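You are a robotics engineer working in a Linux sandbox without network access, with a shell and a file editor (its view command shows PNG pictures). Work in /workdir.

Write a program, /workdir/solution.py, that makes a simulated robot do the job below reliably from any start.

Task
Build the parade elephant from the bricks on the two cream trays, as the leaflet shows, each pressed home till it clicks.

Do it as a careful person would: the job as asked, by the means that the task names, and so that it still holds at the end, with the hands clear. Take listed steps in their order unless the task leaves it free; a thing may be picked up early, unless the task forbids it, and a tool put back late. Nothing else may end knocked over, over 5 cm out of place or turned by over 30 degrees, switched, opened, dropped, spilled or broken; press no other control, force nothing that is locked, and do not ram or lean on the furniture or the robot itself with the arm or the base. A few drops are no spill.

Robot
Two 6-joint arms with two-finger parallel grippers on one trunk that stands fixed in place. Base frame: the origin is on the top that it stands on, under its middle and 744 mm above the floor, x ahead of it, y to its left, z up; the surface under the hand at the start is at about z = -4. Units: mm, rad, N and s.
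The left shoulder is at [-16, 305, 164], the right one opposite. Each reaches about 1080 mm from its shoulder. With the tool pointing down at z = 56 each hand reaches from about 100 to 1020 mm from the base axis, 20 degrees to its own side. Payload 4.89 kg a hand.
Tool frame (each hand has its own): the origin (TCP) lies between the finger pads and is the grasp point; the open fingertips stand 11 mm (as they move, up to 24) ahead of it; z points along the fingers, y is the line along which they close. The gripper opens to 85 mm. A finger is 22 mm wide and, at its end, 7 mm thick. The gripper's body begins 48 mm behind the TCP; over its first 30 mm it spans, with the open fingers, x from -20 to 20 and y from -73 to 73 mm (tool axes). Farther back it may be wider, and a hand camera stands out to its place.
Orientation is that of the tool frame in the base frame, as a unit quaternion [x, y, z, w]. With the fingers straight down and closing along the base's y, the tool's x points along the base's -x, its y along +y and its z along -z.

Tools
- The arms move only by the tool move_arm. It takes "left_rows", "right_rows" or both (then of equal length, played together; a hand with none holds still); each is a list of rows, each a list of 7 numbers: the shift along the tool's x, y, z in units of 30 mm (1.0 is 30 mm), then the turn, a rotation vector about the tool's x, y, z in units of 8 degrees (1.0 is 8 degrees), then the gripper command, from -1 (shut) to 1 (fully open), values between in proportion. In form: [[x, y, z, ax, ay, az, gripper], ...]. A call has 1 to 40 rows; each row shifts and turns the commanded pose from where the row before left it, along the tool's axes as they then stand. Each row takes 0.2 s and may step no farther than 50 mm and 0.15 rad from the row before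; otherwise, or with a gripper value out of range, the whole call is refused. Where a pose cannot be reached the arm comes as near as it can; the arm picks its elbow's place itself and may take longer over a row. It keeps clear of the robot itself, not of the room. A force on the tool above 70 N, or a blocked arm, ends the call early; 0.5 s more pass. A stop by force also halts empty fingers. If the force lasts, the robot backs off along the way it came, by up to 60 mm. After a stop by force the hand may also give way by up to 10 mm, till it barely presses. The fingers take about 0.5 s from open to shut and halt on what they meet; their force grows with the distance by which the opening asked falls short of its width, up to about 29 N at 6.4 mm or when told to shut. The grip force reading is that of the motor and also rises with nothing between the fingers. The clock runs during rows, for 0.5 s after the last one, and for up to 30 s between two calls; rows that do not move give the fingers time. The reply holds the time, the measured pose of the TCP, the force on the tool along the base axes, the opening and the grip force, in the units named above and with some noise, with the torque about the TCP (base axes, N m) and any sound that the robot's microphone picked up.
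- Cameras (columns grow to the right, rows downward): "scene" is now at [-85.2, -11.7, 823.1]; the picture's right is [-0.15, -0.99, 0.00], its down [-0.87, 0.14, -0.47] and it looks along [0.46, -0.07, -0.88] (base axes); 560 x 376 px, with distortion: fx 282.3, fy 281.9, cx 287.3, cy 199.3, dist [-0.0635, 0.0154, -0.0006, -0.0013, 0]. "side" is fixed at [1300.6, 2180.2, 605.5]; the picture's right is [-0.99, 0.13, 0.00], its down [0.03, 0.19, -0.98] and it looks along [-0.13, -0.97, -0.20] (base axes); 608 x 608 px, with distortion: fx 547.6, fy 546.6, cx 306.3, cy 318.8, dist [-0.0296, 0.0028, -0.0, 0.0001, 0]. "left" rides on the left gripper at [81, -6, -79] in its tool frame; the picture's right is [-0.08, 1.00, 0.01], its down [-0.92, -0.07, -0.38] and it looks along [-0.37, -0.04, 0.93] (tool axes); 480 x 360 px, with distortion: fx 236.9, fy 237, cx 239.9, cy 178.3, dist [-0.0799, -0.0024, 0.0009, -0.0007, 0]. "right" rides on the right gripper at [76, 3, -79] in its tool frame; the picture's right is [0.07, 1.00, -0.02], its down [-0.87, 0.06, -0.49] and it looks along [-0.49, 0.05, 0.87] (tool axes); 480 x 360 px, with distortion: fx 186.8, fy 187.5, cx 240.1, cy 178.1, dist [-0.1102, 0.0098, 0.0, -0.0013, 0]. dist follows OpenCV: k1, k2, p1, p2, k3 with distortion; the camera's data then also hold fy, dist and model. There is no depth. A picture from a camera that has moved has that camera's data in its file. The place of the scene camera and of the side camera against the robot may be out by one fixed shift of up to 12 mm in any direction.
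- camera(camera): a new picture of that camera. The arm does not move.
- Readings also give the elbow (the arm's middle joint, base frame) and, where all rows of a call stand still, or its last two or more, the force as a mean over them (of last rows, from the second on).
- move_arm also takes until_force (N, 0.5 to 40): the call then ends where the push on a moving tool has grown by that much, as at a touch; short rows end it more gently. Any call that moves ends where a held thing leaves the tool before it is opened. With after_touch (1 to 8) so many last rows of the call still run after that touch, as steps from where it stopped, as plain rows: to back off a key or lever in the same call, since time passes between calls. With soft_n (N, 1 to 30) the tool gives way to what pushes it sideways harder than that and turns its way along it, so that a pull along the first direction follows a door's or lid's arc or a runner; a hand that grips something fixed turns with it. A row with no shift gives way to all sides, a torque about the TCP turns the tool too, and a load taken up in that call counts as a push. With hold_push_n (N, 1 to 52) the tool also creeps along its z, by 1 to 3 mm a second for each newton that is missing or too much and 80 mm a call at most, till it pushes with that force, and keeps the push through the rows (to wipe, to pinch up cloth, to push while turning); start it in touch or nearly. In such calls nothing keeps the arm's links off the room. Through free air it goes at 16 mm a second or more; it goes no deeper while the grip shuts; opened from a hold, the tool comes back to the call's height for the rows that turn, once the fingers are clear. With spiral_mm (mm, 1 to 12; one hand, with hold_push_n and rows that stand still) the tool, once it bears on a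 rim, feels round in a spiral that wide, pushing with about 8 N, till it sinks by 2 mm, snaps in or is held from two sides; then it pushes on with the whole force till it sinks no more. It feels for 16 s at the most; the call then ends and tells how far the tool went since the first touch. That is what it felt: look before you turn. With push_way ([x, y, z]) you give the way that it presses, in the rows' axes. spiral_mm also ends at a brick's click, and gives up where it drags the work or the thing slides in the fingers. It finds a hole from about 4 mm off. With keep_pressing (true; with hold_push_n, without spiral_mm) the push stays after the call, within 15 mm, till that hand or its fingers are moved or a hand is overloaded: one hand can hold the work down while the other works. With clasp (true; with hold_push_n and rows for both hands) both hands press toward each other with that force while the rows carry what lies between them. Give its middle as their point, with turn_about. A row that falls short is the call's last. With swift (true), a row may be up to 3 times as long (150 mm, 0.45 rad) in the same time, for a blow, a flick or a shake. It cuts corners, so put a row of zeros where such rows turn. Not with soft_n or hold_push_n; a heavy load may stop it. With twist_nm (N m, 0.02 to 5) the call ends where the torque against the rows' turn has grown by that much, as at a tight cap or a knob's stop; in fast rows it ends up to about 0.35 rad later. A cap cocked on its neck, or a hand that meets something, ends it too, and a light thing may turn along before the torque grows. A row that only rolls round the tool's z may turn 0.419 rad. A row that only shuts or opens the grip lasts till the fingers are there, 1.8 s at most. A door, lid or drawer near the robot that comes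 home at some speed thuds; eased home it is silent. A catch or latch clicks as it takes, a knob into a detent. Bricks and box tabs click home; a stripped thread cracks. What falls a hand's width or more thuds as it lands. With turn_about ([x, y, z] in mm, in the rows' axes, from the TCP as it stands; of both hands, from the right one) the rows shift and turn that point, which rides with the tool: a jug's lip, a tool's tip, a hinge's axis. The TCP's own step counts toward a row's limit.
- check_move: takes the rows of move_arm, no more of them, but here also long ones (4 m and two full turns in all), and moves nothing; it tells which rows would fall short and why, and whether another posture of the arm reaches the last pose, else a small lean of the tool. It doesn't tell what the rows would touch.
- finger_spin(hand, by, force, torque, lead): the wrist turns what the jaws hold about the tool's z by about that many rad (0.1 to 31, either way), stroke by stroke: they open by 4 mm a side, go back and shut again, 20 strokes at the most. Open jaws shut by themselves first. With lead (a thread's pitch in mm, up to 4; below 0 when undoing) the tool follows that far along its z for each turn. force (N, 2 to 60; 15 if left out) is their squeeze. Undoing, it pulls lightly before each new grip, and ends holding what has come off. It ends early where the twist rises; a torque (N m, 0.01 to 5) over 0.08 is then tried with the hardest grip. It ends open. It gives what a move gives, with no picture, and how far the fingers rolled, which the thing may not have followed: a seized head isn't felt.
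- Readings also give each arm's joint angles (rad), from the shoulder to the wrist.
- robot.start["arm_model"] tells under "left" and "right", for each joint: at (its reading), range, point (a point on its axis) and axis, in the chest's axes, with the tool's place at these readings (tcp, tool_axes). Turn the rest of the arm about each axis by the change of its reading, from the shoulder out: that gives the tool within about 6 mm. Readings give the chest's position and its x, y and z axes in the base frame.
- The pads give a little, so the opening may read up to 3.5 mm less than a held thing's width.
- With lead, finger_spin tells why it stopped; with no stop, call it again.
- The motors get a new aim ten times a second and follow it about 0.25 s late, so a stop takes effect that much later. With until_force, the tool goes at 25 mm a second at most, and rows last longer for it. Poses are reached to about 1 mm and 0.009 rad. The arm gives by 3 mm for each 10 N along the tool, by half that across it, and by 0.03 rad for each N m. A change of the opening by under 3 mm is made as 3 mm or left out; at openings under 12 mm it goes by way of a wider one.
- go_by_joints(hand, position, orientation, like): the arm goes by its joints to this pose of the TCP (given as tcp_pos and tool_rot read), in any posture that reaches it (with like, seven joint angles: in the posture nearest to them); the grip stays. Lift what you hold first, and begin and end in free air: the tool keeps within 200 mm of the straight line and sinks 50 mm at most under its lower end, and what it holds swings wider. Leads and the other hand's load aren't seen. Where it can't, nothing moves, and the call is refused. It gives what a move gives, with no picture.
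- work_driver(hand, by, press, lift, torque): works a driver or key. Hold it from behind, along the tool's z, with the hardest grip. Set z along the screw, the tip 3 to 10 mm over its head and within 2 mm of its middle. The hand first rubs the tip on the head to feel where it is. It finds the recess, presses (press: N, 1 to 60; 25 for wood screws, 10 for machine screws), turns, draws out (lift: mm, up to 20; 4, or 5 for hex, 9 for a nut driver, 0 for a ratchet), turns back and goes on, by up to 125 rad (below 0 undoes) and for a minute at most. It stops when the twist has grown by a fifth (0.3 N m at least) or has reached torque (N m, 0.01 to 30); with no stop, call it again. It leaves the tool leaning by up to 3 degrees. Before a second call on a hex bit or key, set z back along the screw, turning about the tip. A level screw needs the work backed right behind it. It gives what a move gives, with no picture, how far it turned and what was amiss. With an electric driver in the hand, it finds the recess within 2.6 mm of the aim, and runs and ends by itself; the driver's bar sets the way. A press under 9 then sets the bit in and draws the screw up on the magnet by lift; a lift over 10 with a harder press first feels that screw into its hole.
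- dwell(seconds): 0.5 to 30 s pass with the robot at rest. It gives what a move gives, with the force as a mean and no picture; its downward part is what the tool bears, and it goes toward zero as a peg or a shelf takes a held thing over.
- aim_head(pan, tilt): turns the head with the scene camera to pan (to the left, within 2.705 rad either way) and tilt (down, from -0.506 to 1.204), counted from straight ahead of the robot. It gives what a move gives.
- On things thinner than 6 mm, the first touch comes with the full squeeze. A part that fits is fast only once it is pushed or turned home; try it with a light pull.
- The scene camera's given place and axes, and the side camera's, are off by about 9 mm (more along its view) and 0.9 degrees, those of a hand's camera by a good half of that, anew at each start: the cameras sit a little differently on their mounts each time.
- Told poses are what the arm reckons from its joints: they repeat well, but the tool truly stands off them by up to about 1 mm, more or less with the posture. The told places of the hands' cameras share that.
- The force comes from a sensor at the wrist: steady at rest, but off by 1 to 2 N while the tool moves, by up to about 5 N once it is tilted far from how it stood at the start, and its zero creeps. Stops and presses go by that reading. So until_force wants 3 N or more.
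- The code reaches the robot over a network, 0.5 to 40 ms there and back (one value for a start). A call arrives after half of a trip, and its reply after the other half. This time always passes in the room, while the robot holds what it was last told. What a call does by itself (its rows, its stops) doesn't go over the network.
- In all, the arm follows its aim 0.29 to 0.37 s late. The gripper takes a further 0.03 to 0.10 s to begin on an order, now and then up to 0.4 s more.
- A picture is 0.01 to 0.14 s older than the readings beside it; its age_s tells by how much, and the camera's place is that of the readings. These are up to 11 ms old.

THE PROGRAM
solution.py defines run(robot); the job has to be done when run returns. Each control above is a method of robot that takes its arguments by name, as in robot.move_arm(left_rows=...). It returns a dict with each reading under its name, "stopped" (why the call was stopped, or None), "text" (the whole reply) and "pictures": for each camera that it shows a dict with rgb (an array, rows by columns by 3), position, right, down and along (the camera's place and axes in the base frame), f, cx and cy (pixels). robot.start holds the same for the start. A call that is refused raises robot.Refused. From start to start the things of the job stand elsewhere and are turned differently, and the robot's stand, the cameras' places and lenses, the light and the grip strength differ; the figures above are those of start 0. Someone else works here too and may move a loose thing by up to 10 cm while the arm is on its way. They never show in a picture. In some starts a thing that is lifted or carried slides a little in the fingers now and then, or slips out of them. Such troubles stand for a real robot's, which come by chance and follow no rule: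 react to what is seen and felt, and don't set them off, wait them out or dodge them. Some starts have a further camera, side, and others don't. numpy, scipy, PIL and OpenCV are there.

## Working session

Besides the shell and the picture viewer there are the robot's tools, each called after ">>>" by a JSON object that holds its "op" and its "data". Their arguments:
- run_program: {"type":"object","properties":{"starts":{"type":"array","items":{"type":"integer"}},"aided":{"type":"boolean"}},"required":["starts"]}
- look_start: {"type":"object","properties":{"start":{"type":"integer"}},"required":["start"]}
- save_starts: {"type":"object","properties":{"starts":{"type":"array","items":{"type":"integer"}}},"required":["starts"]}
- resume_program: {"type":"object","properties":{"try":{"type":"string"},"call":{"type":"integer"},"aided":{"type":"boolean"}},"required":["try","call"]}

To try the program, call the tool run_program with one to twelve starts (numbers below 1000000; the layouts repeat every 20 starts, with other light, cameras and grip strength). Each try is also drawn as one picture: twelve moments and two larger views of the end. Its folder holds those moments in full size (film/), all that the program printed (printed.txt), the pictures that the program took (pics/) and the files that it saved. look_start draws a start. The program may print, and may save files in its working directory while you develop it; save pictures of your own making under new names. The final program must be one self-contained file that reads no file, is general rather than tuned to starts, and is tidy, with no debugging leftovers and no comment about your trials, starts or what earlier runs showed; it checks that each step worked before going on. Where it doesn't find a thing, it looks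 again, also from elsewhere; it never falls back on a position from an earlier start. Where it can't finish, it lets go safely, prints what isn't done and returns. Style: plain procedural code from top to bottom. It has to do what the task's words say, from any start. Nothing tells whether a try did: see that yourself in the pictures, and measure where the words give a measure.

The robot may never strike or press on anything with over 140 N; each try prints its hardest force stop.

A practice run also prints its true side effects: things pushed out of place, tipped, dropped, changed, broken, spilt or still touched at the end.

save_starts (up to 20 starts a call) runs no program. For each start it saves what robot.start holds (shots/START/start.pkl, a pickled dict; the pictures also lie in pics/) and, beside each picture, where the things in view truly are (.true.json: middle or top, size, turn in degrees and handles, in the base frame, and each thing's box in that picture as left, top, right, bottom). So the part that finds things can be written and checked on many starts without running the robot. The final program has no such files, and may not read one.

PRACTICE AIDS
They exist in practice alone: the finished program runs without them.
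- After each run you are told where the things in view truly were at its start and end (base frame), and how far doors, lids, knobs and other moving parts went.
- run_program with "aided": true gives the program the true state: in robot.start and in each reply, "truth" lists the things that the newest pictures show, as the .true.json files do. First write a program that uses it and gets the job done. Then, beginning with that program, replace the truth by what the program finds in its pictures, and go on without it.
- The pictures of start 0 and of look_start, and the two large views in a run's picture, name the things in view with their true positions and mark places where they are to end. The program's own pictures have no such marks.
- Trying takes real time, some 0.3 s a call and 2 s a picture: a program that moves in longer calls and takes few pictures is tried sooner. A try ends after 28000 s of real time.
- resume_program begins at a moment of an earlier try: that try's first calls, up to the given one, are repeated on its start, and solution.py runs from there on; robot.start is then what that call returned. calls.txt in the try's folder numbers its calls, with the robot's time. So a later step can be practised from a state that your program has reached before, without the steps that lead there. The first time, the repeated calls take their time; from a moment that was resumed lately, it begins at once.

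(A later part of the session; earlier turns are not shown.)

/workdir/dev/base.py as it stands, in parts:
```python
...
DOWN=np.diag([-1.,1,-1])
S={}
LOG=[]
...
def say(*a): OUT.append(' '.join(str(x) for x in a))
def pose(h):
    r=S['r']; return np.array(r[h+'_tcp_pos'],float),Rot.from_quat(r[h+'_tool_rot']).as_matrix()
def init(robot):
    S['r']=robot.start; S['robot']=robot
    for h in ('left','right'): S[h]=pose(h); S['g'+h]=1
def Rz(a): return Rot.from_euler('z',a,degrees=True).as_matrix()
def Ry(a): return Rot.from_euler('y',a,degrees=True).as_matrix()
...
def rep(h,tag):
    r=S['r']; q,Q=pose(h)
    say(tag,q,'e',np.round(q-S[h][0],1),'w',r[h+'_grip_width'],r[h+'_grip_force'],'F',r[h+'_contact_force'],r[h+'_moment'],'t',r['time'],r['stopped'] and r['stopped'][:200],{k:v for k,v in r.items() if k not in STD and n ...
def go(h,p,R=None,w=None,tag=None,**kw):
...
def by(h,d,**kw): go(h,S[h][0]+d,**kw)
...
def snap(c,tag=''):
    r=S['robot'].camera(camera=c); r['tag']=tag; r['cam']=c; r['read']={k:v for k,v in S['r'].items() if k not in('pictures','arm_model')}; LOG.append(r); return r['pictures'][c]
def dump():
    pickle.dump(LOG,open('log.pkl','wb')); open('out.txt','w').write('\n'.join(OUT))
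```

>>> {"op": "run_program", "data": {"starts": [0], "aided": true}}

```text
start 0: the program ran to its end; ended at 133 s after 63 calls; force stops 0; side effects: none; picture: runs/005_start0/film.png
truly, at the start (base frame, mm): green base plate middle [304.0, -105.0, 1.0], turned -11.0 degrees; grey two-by-two brick middle [223.0, 271.0, 12.0], turned 7.0 degrees; grey two-by-two brick middle [436.0, 178.0, 12.0], turned 153.0 degrees; grey two-by-two brick middle [203.0, -395.0, 12.0], turned -5.0 degrees; grey two-by-two brick middle [363.0, 72.0, 12.0], turned -31.0 degrees; grey two-by-two brick middle [431.0, -382.0, 12.0], turned 32.0 degrees; grey two-by-two brick middle [341.0, 289.0, 12.0], turned -154.0 degrees; grey two-by-six brick middle [379.0, -464.0, 12.0], turned 112.0 degrees; grey two-by-two brick middle [42.0, 73.0, 8.0], turned -4.0 degrees; red two-by-four brick middle [335.0, -281.0, 12.0], turned 37.0 degrees; grey two-by-two sloped brick middle [217.0, -317.0, 12.0], turned -179.0 degrees; grey two-by-four brick middle [434.0, 263.0, 12.0], turned -174.0 degrees; pink two-by-two sloped brick middle [242.0, -434.0, 12.0], turned -135.0 degrees; pink two-by-two sloped brick middle [361.0, -352.0, 12.0], turned -4.0 degrees; grey two-by-two sloped brick middle [237.0, 131.0, 12.0], turned 128.0 degrees; yellow two-by-two brick middle [351.0, 147.0, 12.0], turned -8.0 degrees
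truly, at the end (base frame, mm): green base plate middle [304.0, -108.0, 1.0], turned -10.0 degrees; grey two-by-two brick middle [227.0, 264.0, 12.0], turned 7.0 degrees; grey two-by-two brick middle [323.0, -113.0, 18.0], turned 170.0 degrees; grey two-by-two brick middle [203.0, -395.0, 12.0], turned -5.0 degrees; grey two-by-two brick middle [366.0, 64.0, 12.0], turned -31.0 degrees; grey two-by-two brick middle [431.0, -382.0, 12.0], turned 32.0 degrees; grey two-by-two brick middle [369.0, -115.0, 18.0], turned 170.0 degrees; grey two-by-six brick middle [379.0, -464.0, 12.0], turned 112.0 degrees; grey two-by-two brick middle [42.0, 73.0, 8.0], turned -4.0 degrees; red two-by-four brick middle [335.0, -281.0, 12.0], turned 37.0 degrees; grey two-by-two sloped brick middle [217.0, -317.0, 12.0], turned -179.0 degrees; grey two-by-four brick middle [299.0, -71.0, 18.0], turned 169.0 degrees; pink two-by-two sloped brick middle [242.0, -434.0, 12.0], turned -135.0 degrees; pink two-by-two sloped brick middle [361.0, -352.0, 12.0], turned -4.0 degrees; grey two-by-two sloped brick middle [240.0, 124.0, 12.0], turned 127.0 degrees; yellow two-by-two brick middle [256.0, -99.0, 14.0], turned -10.0 degrees
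```

```bash
cd /workdir; cat runs/005_start0/out.txt | sed 's/  */ /g' | cut -c1-700 | grep -v -E '^(down|grip|above)'
```

```text
[223, 271] 7 {'stopped': None, 'text': "left hand would fall short: row 2 (row 2: the arm would meet the robot's body; short by 65.0 mm and 0.0 rad; no clear posture reaches the last pose from here; it does with the tool turned by [-0.035, 0.262, 0.0] rad about the base axes)", 'left hand would fall short': "row 2 (row 2: the arm would meet the robot's body; short by 65.0 mm and 0.0 rad; no clear posture reaches the last pose from here; it does with the tool turned by [-0.035, 0.262, 0.0] rad about the base axes)", 'truth': [{'name': 'green base plate', 'centre': [304.0, -105.0, 1.0], 'size': [160.0, 96.0, 11.0], 'yaw': -11.0, 'tilt': 0, 'foot_top_z': [-4.0, 7.0]}, {'name': 'grey two-by-two 
[223, 271] 97 {'stopped': None, 'text': "left hand would fall short: row 2 (row 2: the arm would meet the robot's body; short by 28.0 mm and 0.0 rad; no clear posture reaches the last pose from here; it does with the tool turned by [0.035, -0.262, 0.0] rad about the base axes)", 'left hand would fall short': "row 2 (row 2: the arm would meet the robot's body; short by 28.0 mm and 0.0 rad; no clear posture reaches the last pose from here; it does with the tool turned by [0.035, -0.262, 0.0] rad about the base axes)", 'truth': [{'name': 'green base plate', 'centre': [304.0, -105.0, 1.0], 'size': [160.0, 96.0, 11.0], 'yaw': -11.0, 'tilt': 0, 'foot_top_z': [-4.0, 7.0]}, {'name': 'grey two-by-two
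[223, 271] -83 {'stopped': None, 'text': "left hand would fall short: row 2 (row 2: the arm would meet the robot's body; short by 28.0 mm and 0.0 rad; no clear posture reaches the last pose from here; it does with the tool turned by [-0.035, 0.262, 0.0] rad about the base axes)", 'left hand would fall short': "row 2 (row 2: the arm would meet the robot's body; short by 28.0 mm and 0.0 rad; no clear posture reaches the last pose from here; it does with the tool turned by [-0.035, 0.262, 0.0] rad about the base axes)", 'truth': [{'name': 'green base plate', 'centre': [304.0, -105.0, 1.0], 'size': [160.0, 96.0, 11.0], 'yaw': -11.0, 'tilt': 0, 'foot_top_z': [-4.0, 7.0]}, {'name': 'grey two-by-tw
[223, 271] -173 {'stopped': None, 'text': "left hand would fall short: row 2 (row 2: the arm would meet the robot's body; short by 28.0 mm and 0.0 rad; no clear posture reaches the last pose from here; it does with the tool turned by [0.262, 0.035, 0.0] rad about the base axes)", 'left hand would fall short': "row 2 (row 2: the arm would meet the robot's body; short by 28.0 mm and 0.0 rad; no clear posture reaches the last pose from here; it does with the tool turned by [0.262, 0.035, 0.0] rad about the base axes)", 'truth': [{'name': 'green base plate', 'centre': [304.0, -105.0, 1.0], 'size': [160.0, 96.0, 11.0], 'yaw': -11.0, 'tilt': 0, 'foot_top_z': [-4.0, 7.0]}, {'name': 'grey two-by-two
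[203, -395] 7 {'stopped': None, 'text': 'left hand would fall short: row 1, 2 (row 1: the arm would meet the other arm; short by 182.0 mm and 0.052 rad; no clear posture reaches the last pose from here)', 'left hand would fall short': 'row 1, 2 (row 1: the arm would meet the other arm; short by 182.0 mm and 0.052 rad; no clear posture reaches the last pose from here)', 'truth': [{'name': 'green base plate', 'centre': [304.0, -105.0, 1.0], 'size': [160.0, 96.0, 11.0], 'yaw': -11.0, 'tilt': 0, 'foot_top_z': [-4.0, 7.0]}, {'name': 'grey two-by-two brick', 'centre': [223.0, 271.0, 12.0], 'size': [32.0, 32.0, 23.0], 'yaw': 7.0, 'tilt': 0, 'foot_top_z': [0.0, 24.0]}, {'name': 'grey two-by-two bric
[203, -395] 97 {'stopped': None, 'text': 'left hand would fall short: row 1, 2 (row 1: the arm would meet the other arm; short by 219.0 mm and 0.716 rad; no clear posture reaches the last pose from here)', 'left hand would fall short': 'row 1, 2 (row 1: the arm would meet the other arm; short by 219.0 mm and 0.716 rad; no clear posture reaches the last pose from here)', 'truth': [{'name': 'green base plate', 'centre': [304.0, -105.0, 1.0], 'size': [160.0, 96.0, 11.0], 'yaw': -11.0, 'tilt': 0, 'foot_top_z': [-4.0, 7.0]}, {'name': 'grey two-by-two brick', 'centre': [223.0, 271.0, 12.0], 'size': [32.0, 32.0, 23.0], 'yaw': 7.0, 'tilt': 0, 'foot_top_z': [0.0, 24.0]}, {'name': 'grey two-by-two bri
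[203, -395] -83 {'stopped': None, 'text': 'left hand would fall short: row 1, 2 (row 1: the arm would meet the other arm; short by 205.0 mm and 0.576 rad; no clear posture reaches the last pose from here)', 'left hand would fall short': 'row 1, 2 (row 1: the arm would meet the other arm; short by 205.0 mm and 0.576 rad; no clear posture reaches the last pose from here)', 'truth': [{'name': 'green base plate', 'centre': [304.0, -105.0, 1.0], 'size': [160.0, 96.0, 11.0], 'yaw': -11.0, 'tilt': 0, 'foot_top_z': [-4.0, 7.0]}, {'name': 'grey two-by-two brick', 'centre': [223.0, 271.0, 12.0], 'size': [32.0, 32.0, 23.0], 'yaw': 7.0, 'tilt': 0, 'foot_top_z': [0.0, 24.0]}, {'name': 'grey two-by-two br
[203, -395] -173 {'stopped': None, 'text': 'left hand would fall short: row 1, 2 (row 1: the arm would meet the other arm; short by 183.0 mm and 1.082 rad; no clear posture reaches the last pose from here)', 'left hand would fall short': 'row 1, 2 (row 1: the arm would meet the other arm; short by 183.0 mm and 1.082 rad; no clear posture reaches the last pose from here)', 'truth': [{'name': 'green base plate', 'centre': [304.0, -105.0, 1.0], 'size': [160.0, 96.0, 11.0], 'yaw': -11.0, 'tilt': 0, 'foot_top_z': [-4.0, 7.0]}, {'name': 'grey two-by-two brick', 'centre': [223.0, 271.0, 12.0], 'size': [32.0, 32.0, 23.0], 'yaw': 7.0, 'tilt': 0, 'foot_top_z': [0.0, 24.0]}, {'name': 'grey two-by-two b
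touch [257. -96. 36.9] e [ 0.1 -0.2 0. ] w 31.6 28.8 F [0.0, -0.3, 1.1] [0.01, 0.02, 0.0] t 13.9 stopped in row 6 (left hand): the force on the tool changed by as much as was asked; the commanded pose now lies on the row's line, as far along as the tool got {'stopped in row 6 (left hand)': "the force on the tool changed by as much as was asked; the commanded pose now lies on the row's line, as far along as the tool got"}
spiral [256.2 -95.7 32.3] e [-0.7 0.1 -4.6] w 31.6 28.4 F [-0.5, 0.4, 2.1] [-0.02, 0.07, -0.02] t 31.3 stopped in row 3 (left hand): it sank and bears again, or is held from two sides; the commanded pose is now the measured one {'the left tool went since the first touch': [-0.8, 0.5, -4.4], 'heard': 'click', 'stopped in row 3 (left hand)': 'it sank and bears again, or is held from two sides; the commanded pose is now the measured one'}
, tilt: [-0.154, 1.086]
heard: click
stopped in row 3 (left hand): it sank and bears again, or is held from two sides; the commanded pose is now the measured one
still [256.3 -95.6 32.3] e [-0.6 0.2 -4.6] w 31.6 28.4 F [-0.2, 0.3, 1.3] [0.01, 0.05, 0.01] t 32.4 None {}
open [256.3 -95.6 32.3] e [-0.6 0.2 -4.6] w 46.4 0.1 F [-0.3, 0.5, 1.3] [-0.08, -0.02, 0.0] t 33.4 None {}
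up [256.4 -95.4 93.1] e [-0.5 0.4 -3.8] w 46.4 0.0 F [0.0, 0.4, 0.2] [-0.06, 0.0, -0.02] t 34.4 None {}
[('green base plate', [302.0, -105.0, 1.0], -11.0, 0), ('yellow two-by-two brick', [255.0, -96.0, 14.0], -11.0, 0)]
touch [ 321.7 -110.5 36. ] e [-0.2 -0.5 0. ] w 31.6 28.4 F [-0.2, 0.2, 1.3] [-0.02, -0.03, 0.0] t 46.7 stopped in row 7 (left hand): the force on the tool changed by as much as was asked; the commanded pose now lies on the row's line, as far along as the tool got {'stopped in row 7 (left hand)': "the force on the tool changed by as much as was asked; the commanded pose now lies on the row's line, as far along as the tool got"}
spiral [ 322.1 -111.6 36. ] e [ 0.2 -1.6 0. ] w 31.6 28.8 F [1.2, 0.1, 7.0] [0.04, 0.02, -0.02] t 63.9 None {'the left tool went since the first touch': [0.4, -1.1, 0.0]}
, tilt: [-0.154, 1.086]
still [ 322.1 -111.7 36. ] e [ 0.2 -1.7 0. ] w 31.6 28.0 F [0.3, 1.5, 9.0] [-0.11, 0.12, -0.01] t 64.9 None {}
open [ 321.9 -111.6 35.9] e [ 0. -1.6 -0.1] w 46.4 0.0 F [-0.3, 0.1, 0.5] [-0.02, -0.03, 0.01] t 66.3 None {}
up [ 320.9 -111.6 93.3] e [-1. -1.6 -2.7] w 46.4 0.0 F [-1.1, 0.6, 0.3] [-0.1, -0.14, -0.01] t 67.3 None {}
[('green base plate', [302.0, -106.0, 1.0], -11.0, 0), ('grey two-by-two brick', [322.0, -112.0, 18.0], 169.0, 1), ('yellow two-by-two brick', [255.0, -97.0, 14.0], -11.0, 0)]
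touch [ 367.7 -114.8 40.9] e [ 0.4 -0. 0. ] w 31.6 28.5 F [-0.2, 0.3, 1.7] [-0.08, -0.06, 0.0] t 79.4 stopped in row 4 (left hand): the force on the tool changed by as much as was asked; the commanded pose now lies on the row's line, as far along as the tool got {'stopped in row 4 (left hand)': "the force on the tool changed by as much as was asked; the commanded pose now lies on the row's line, as far along as the tool got"}
spiral [ 368.2 -115.1 41.1] e [ 0.9 -0.3 0.2] w 31.6 29.1 F [0.4, 1.3, 8.6] [0.02, -0.01, -0.02] t 96.6 None {'the left tool went since the first touch': [0.5, -0.3, -0.1]}
, tilt: [-0.154, 1.086]
still [ 368.2 -115.1 41.1] e [ 0.9 -0.3 0.2] w 31.6 29.0 F [1.1, 0.8, 7.8] [0.01, -0.01, -0.02] t 97.6 None {}
open [ 368.2 -115. 41. ] e [ 0.9 -0.2 0.1] w 46.4 0.0 F [-0.5, 0.4, 1.3] [-0.08, -0.06, -0.01] t 99.0 None {}
up [ 367. -115.2 98.2] e [-0.3 -0.4 -2.7] w 46.4 0.0 F [-0.2, 0.2, 0.9] [-0.05, -0.02, -0.01] t 100.0 None {}
[('green base plate', [303.0, -108.0, 1.0], -10.0, 0), ('grey two-by-two brick', [323.0, -113.0, 18.0], 170.0, 1), ('grey two-by-two brick', [369.0, -116.0, 18.0], 169.0, 1), ('yellow two-by-two brick', [256.0, -99.0, 14.0], -10.0, 0)]
touch [296.1 -69.4 35.2] e [-0.1 -0.1 0. ] w 31.6 29.4 F [0.2, 0.1, 1.9] [-0.04, 0.03, 0.01] t 112.3 stopped in row 7 (left hand): the force on the tool changed by as much as was asked; the commanded pose now lies on the row's line, as far along as the tool got {'stopped in row 7 (left hand)': "the force on the tool changed by as much as was asked; the commanded pose now lies on the row's line, as far along as the tool got"}
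spiral [296.2 -70.3 35.1] e [ 0. -1. -0.1] w 31.6 28.3 F [-0.5, -0.5, 7.4] [0.0, -0.36, 0.0] t 129.5 None {'the left tool went since the first touch': [-0.1, -0.9, -0.2]}
, tilt: [-0.154, 1.086]
still [295.9 -70.2 35.1] e [-0.3 -0.9 -0.1] w 31.6 28.7 F [-0.7, 0.4, 8.4] [0.03, -0.37, 0.03] t 130.5 None {}
open [295.7 -70.1 35. ] e [-0.5 -0.8 -0.2] w 46.4 0.0 F [-0.6, -0.1, 0.4] [0.0, -0.07, 0.0] t 132.0 None {}
up [295.2 -69.4 91.9] e [-1. -0.1 -3.3] w 46.4 0.0 F [0.1, 0.2, 0.8] [-0.05, 0.01, 0.0] t 133.0 None {}
[('green base plate', [304.0, -108.0, 1.0], -10.0, 0), ('grey two-by-two brick', [323.0, -113.0, 18.0], 170.0, 1), ('grey two-by-two brick', [369.0, -115.0, 18.0], 170.0, 1), ('grey two-by-four brick', [299.0, -71.0, 18.0], 169.0, 0), ('yellow two-by-two brick', [256.0, -99.0, 14.0], -10.0, 0)]
```

View /tmp/a.png

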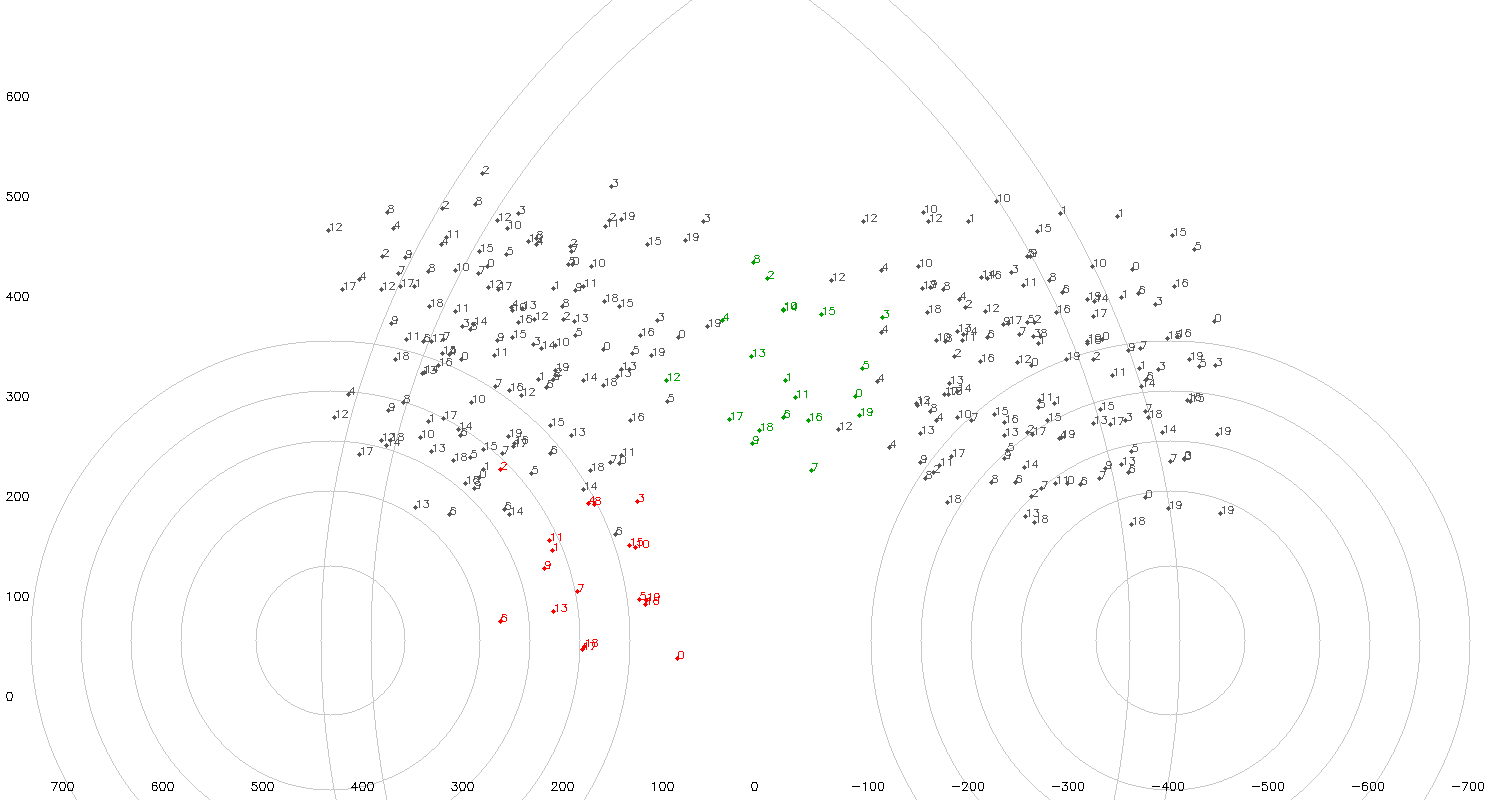

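```bash
cd /workdir && cat >> dev/base.py <<'E'
import time,re
def chk(h,poses,g=0.0):
    p0,R0=S[h]; rows=[]
    for p,R in poses:
        p=np.array(p,float)
        rows.append([*map(float,R0.T@(p-p0)/30),*map(float,np.degrees(Rot.from_matrix(R0.T@R).as_rotvec())/8),g]); p0,R0=p,R
    return S['robot'].check_move(**{h+'_rows':rows})['text']
def brief(t):
    m=re.search(r'\(row (\d+): (.*?); short by ([\d.]+) mm and ([\d.]+) rad; (.*)',t)
    if not m: return 'ok' if 'fall short' not in t else t
    return f"r{m[1]}:{m[2].split()[-1]}:{float(m[3]):.0f}{'' if m[5].startswith('no clear') else '*'}"
E
cat dev/base.py - > solution.py <<'E'
def run(robot):
    init(robot); h='left'
    go('right',[400,-650,300],DOWN)
    go('right',[60,-850,300],Rz(-80)@DOWN,tag='park')
    say(S['r']['right_joint angles'])
    go(h,[400,0,290],DOWN)
    go(h,[420,420,150],DOWN,w=42)
    say(S['r']['left_joint angles'])
    t=time.time(); texts=set()
    for tilt in (0,15,30):
      for r in (260,240,220,200,180,160,140,120):
        if tilt==0 and r<180 or tilt==15 and r>220 or tilt==30 and r>180: continue
        o=[]
        for a in (0,60,120,179,-60,-120):
            x=chk(h,[([420,420,100],Ry(tilt)@Rz(a)@DOWN),([60+r,420,60],Ry(tilt)@Rz(a)@DOWN),([60+r,420,20],Ry(tilt)@Rz(a)@DOWN)])
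            o.append(brief(x)); texts.add(re.sub(r'[-\d.]+','N',x))
        say(tilt,r,o,round(time.time()-t))
    go(h,[350,100,150],DOWN)
    for P in ([42,73],[203,-395],[185,-467],[176,-378],[265,-464]):
        o=[]
        for a in (0,45,90,135,179,-45,-90,-135):
            x=chk(h,[([300,P[1]/2,120],Rz(a)@DOWN),([P[0]+100,P[1],80],Rz(a)@DOWN),([*P,70],Rz(a)@DOWN),([*P,24],Rz(a)@DOWN)])
            o.append(brief(x)); texts.add(re.sub(r'[-\d.]+','N',x))
        say(P,o)
    for x in texts: say(x)
    snap('side'); snap('scene')
    dump()
E
```

```text
(no output)
```

>>> {"op": "run_program", "data": {"starts": [0], "aided": true}}

```text
start 0: the program ran to its end; ended at 10 s after 137 calls; force stops 0; side effects: none; picture: runs/006_start0/film.png
truly, at the start (base frame, mm): green base plate middle [304.0, -105.0, 1.0], turned -11.0 degrees; grey two-by-two brick middle [223.0, 271.0, 12.0], turned 7.0 degrees; grey two-by-two brick middle [436.0, 178.0, 12.0], turned 153.0 degrees; grey two-by-two brick middle [203.0, -395.0, 12.0], turned -5.0 degrees; grey two-by-two brick middle [363.0, 72.0, 12.0], turned -31.0 degrees; grey two-by-two brick middle [431.0, -382.0, 12.0], turned 32.0 degrees; grey two-by-two brick middle [341.0, 289.0, 12.0], turned -154.0 degrees; grey two-by-six brick middle [379.0, -464.0, 12.0], turned 112.0 degrees; grey two-by-two brick middle [42.0, 73.0, 8.0], turned -4.0 degrees; red two-by-four brick middle [335.0, -281.0, 12.0], turned 37.0 degrees; grey two-by-two sloped brick middle [217.0, -317.0, 12.0], turned -179.0 degrees; grey two-by-four brick middle [434.0, 263.0, 12.0], turned -174.0 degrees; pink two-by-two sloped brick middle [242.0, -434.0, 12.0], turned -135.0 degrees; pink two-by-two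 sloped brick middle [361.0, -352.0, 12.0], turned -4.0 degrees; grey two-by-two sloped brick middle [237.0, 131.0, 12.0], turned 128.0 degrees; yellow two-by-two brick middle [351.0, 147.0, 12.0], turned -8.0 degrees
truly, at the end (base frame, mm): green base plate middle [304.0, -105.0, 1.0], turned -11.0 degrees; grey two-by-two brick middle [223.0, 271.0, 12.0], turned 7.0 degrees; grey two-by-two brick middle [436.0, 178.0, 12.0], turned 153.0 degrees; grey two-by-two brick middle [203.0, -395.0, 12.0], turned -5.0 degrees; grey two-by-two brick middle [363.0, 72.0, 12.0], turned -31.0 degrees; grey two-by-two brick middle [431.0, -382.0, 12.0], turned 32.0 degrees; grey two-by-two brick middle [341.0, 289.0, 12.0], turned -154.0 degrees; grey two-by-six brick middle [379.0, -464.0, 12.0], turned 112.0 degrees; grey two-by-two brick middle [42.0, 73.0, 8.0], turned -4.0 degrees; red two-by-four brick middle [335.0, -281.0, 12.0], turned 37.0 degrees; grey two-by-two sloped brick middle [217.0, -317.0, 12.0], turned -179.0 degrees; grey two-by-four brick middle [434.0, 263.0, 12.0], turned -174.0 degrees; pink two-by-two sloped brick middle [242.0, -434.0, 12.0], turned -135.0 degrees; pink two-by-two sloped brick middle [361.0, -352.0, 12.0], turned -4.0 degrees; grey two-by-two sloped brick middle [237.0, 131.0, 12.0], turned 128.0 degrees; yellow two-by-two brick middle [351.0, 147.0, 12.0], turned -8.0 degrees
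```

```bash
cd /workdir; cat runs/006_start0/out.txt | sed 's/  */ /g; s/left hand would fall short: row [N, ]*//' | cut -c1-260 | awk '!s[$0]++'; python3 -c "
import pickle,cv2,numpy as np
L=pickle.load(open('runs/006_start0/log.pkl','rb'))
a=cv2.resize(L[0]['pictures']['side']['rgb'][110:486,328:,::-1],None,fx=2,fy=2)
b=cv2.resize(L[1]['pictures']['scene']['rgb'][:,:,::-1],None,fx=2,fy=2)
cv2.imwrite('/tmp/a.png',np.hstack([a,b]))"
```

```text
park [ 59.6 -850.7 300.8] e [-0.4 -0.7 0.8] w 85.2 0.1 F [-0.2, 0.1, -0.7] [-0.03, -0.05, 0.0] t 4.0 None {}
[-1.89, -0.19, 0.0, 1.859, 1.665, 1.567, -0.494]
[-0.384, -0.271, 0.0, 2.321, 2.049, 1.566, -0.382]
0 260 ['ok', 'ok', 'ok', 'ok', 'ok', 'ok'] 0
0 240 ['r3:body:18', 'r3:body:18', 'r3:body:18', 'r3:body:18', 'r3:body:18', 'r3:body:18'] 1
0 220 ['r3:body:38', 'r2:body:3', 'r3:body:38', 'r3:body:38', 'r3:body:38', 'r3:body:38'] 1
0 200 ['r2:body:13*', 'r2:body:23', 'r2:body:13*', 'r2:body:13*', 'r2:body:13*', 'r2:body:13*'] 2
0 180 ['r2:body:29', 'r2:body:43', 'r2:body:29', 'r2:body:29', 'r2:body:29', 'r2:body:29'] 2
15 220 ['ok', 'ok', 'ok', 'ok', 'ok', 'ok'] 3
15 200 ['ok', 'ok', 'ok', 'ok', 'ok', 'ok'] 3
15 180 ['ok', 'r3:body:35', 'ok', 'ok', 'ok', 'ok'] 3
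15 160 ['r3:body:21', 'r2:body:23', 'r2:body:8', 'r3:body:21', 'r2:body:8', 'r3:body:21'] 4
15 140 ['r2:body:20', 'r2:body:42', 'r2:body:28', 'r2:body:14', 'r2:body:28', 'r2:body:17'] 4
15 120 ['r2:body:40', 'r2:body:62', 'r2:body:49', 'r2:body:35', 'r2:body:49', 'r2:body:36'] 5
30 180 ['ok', 'ok', 'ok', 'ok', 'ok', 'ok'] 5
30 160 ['ok', 'ok', 'ok', 'ok', 'ok', 'ok'] 6
30 140 ['ok', 'r2:body:6', 'ok', 'ok', 'ok', 'ok'] 6
30 120 ['r2:body:5', 'r2:body:26', 'r2:body:18', 'ok', 'r2:body:18', 'r2:body:20'] 7
[42, 73] ['r4:body:40', 'r3:body:32', 'ok', 'r2:shoulder):158', 'r1:shoulder):21', 'r4:body:46', 'ok', 'ok']
[203, -395] ['r2:arm:37', 'r2:arm:94', 'r2:arm:16', 'r1:shoulder):33', 'r1:shoulder):92', 'r2:arm:38', 'r2:arm:16', 'r2:arm:35']
[185, -467] ['r2:arm:113', 'r2:arm:171', 'r2:arm:134', 'r1:shoulder):40', 'r1:shoulder):106', 'r2:arm:128', 'r2:arm:107', 'r2:arm:119']
[176, -378] ['r2:arm:21', 'r2:arm:85', 'r2:arm:65', 'r1:shoulder):31', 'r1:shoulder):89', 'r2:arm:43', 'r2:arm:35', 'r2:arm:40']
[265, -464] ['r2:arm:102', 'r2:arm:151', 'r2:shoulder):24', 'r1:shoulder):39', 'r1:shoulder):105', 'r2:shoulder):24', 'r2:shoulder):24', 'r2:shoulder):24']
every row is in reach
(row N: the arm would meet the robot's body; short by N mm and N rad; no clear posture reaches the last pose from here; it does with the tool turned by [N, N, N] rad about the base axes)
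(row N: the arm would meet the robot's body; short by N mm and N rad; no clear posture reaches the last pose from here)
(row N: joint N at its end (N is at the shoulder); short by N mm and N rad; no clear posture reaches the last pose from here)
(row N: the arm would meet the robot's body; short by N mm and N rad; another posture of the arm reaches the last pose)
(row N: the arm would meet the other arm; short by N mm and N rad; no clear posture reaches the last pose from here)
(row N: the arm would meet the other arm; short by N mm and N rad; no clear posture reaches the last pose from here; it does with the tool turned by [N, N, N] rad about the base axes)
```

View /tmp/a.png

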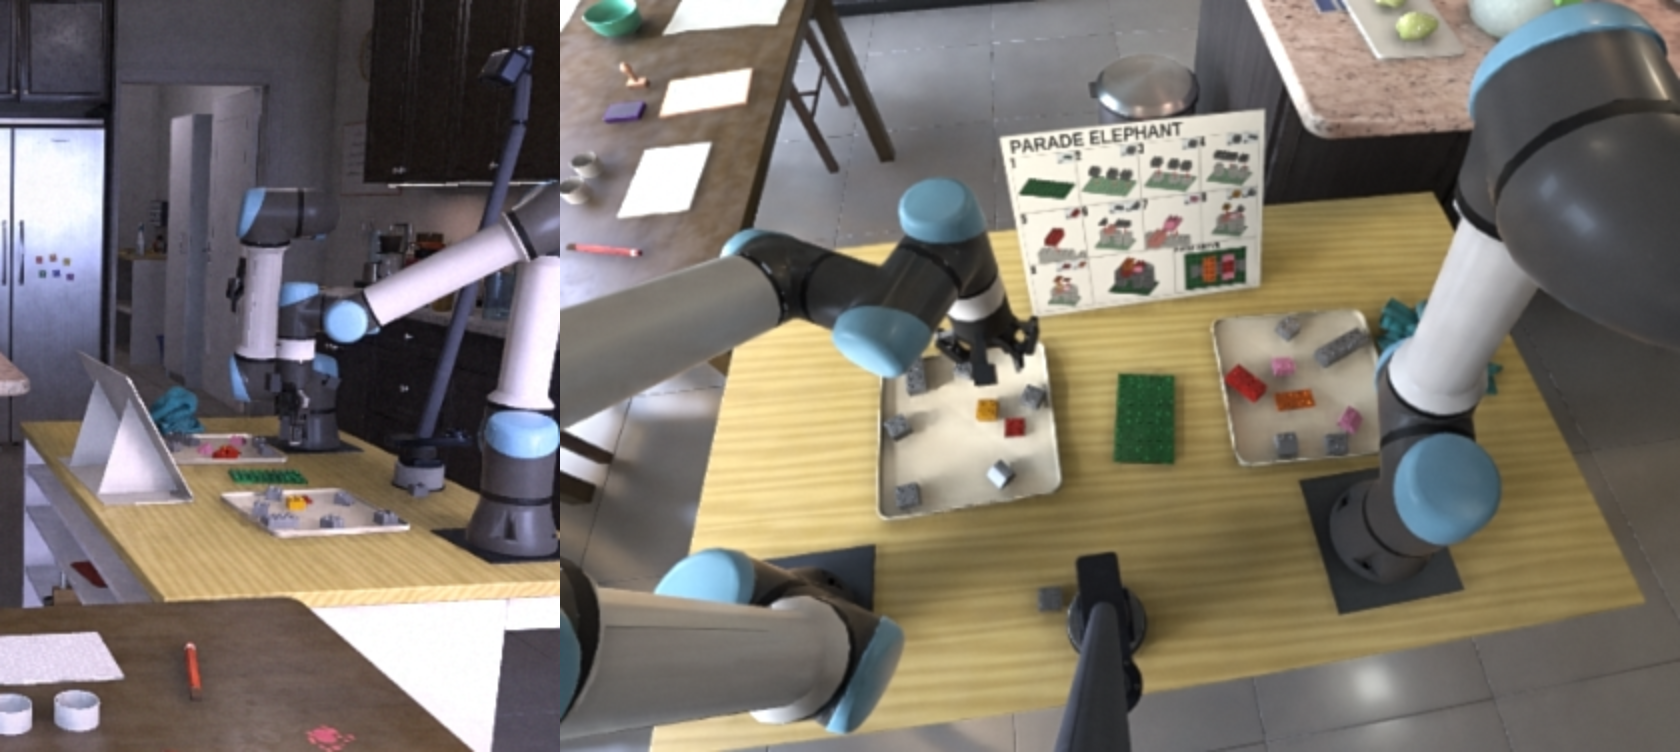

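```bash
cd /workdir
cat dev/base.py - > solution.py <<'E'
def ori(y,t=0): return Rz(y)@Ry(t)@DOWN
def run(robot):
    init(robot)
    T=robot.start['truth']; pl=[t for t in T if 'base' in t['name']][0]
    rng=np.random.default_rng(int(pl['centre'][0]))
    Y={'left':0,'right':0}
    def mv(h,p,y,t=0,**kw):
        p=np.array(p,float)
        if abs(y-Y[h])>150:
            go(h,(p+S[h][0])/2,ori((y+Y[h])/2,t),**kw)
        go(h,p,ori(y,t),**kw); Y[h]=y
        if np.linalg.norm(pose(h)[0]-p)>3 or np.trace(pose(h)[1].T@ori(y,t))<2.995:
            rep(h,f'SHORT {p} {y} {t}'); say(S['r']['text'].split('head pan')[-1]); S[h]=pose(h)
    for h,s in (('left',1),('right',-1)):
        p=S[h][0]
        mv(h,[p[0]-30,p[1],max(p[2],320)],0)
        mv(h,[400,s*480,320],0)
    for h,s in (('left',1),('right',-1)):
        mv(h,[380,s*330,240],0,15); snap(h,'survey')
        mv(h,[250,s*300,240],0,30); snap(h,'survey')
        mv(h,[200,s*170,240],-s*20,30); snap(h,'survey')
        mv(h,[380,s*80,240],0,15); snap(h,'survey')
        c=np.array([*pl['centre'][:2],pl['foot_top_z'][0]],float)
        for y,z,t,d in ((-120,100,0,25),(-40,70,15,40),(40,150,0,20),(120,90,0,30),(0,180,0,0)):
            y=y-s*35
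            mv(h,c+Rz(y)@[d,0,z],y,t); snap(h,'plate')
        mv(h,c+[0,0,50],-s*35,w=20)
        go(h,c+[0,0,25],step=2,until_force=4); by(h,[0,0,-2],tag='touch'); LOG[-1]['touch']=S['r'][h+'_tcp_pos']
        by(h,[0,0,80],w=85)
        B=[t for t in T if 'base' not in t['name'] and (t['centre'][1]-c[1])*s>0]
        B=[B[i] for i in rng.permutation(len(B))]; B.sort(key=lambda t:t['foot_top_z'][0])
        for t in B[:4]:
            b=np.array(t['centre']); v=b[:2]-[60,420*s]; az=np.degrees(np.arctan2(v[1],v[0])); r=np.linalg.norm(v)
            y=az+rng.uniform(-60,60) if r>260 else az
            if b[0]<120 and r>260: y=-90
            mv(h,[b[0],b[1],b[2]+85],y,0 if r>220 else 25); snap(h,'close')
            mv(h,[330,s*200,150],-s*20)
        mv(h,[400,s*480,320],0)
    LOG[0]['T']=T
    dump()
E
```

```text
(no output)
```

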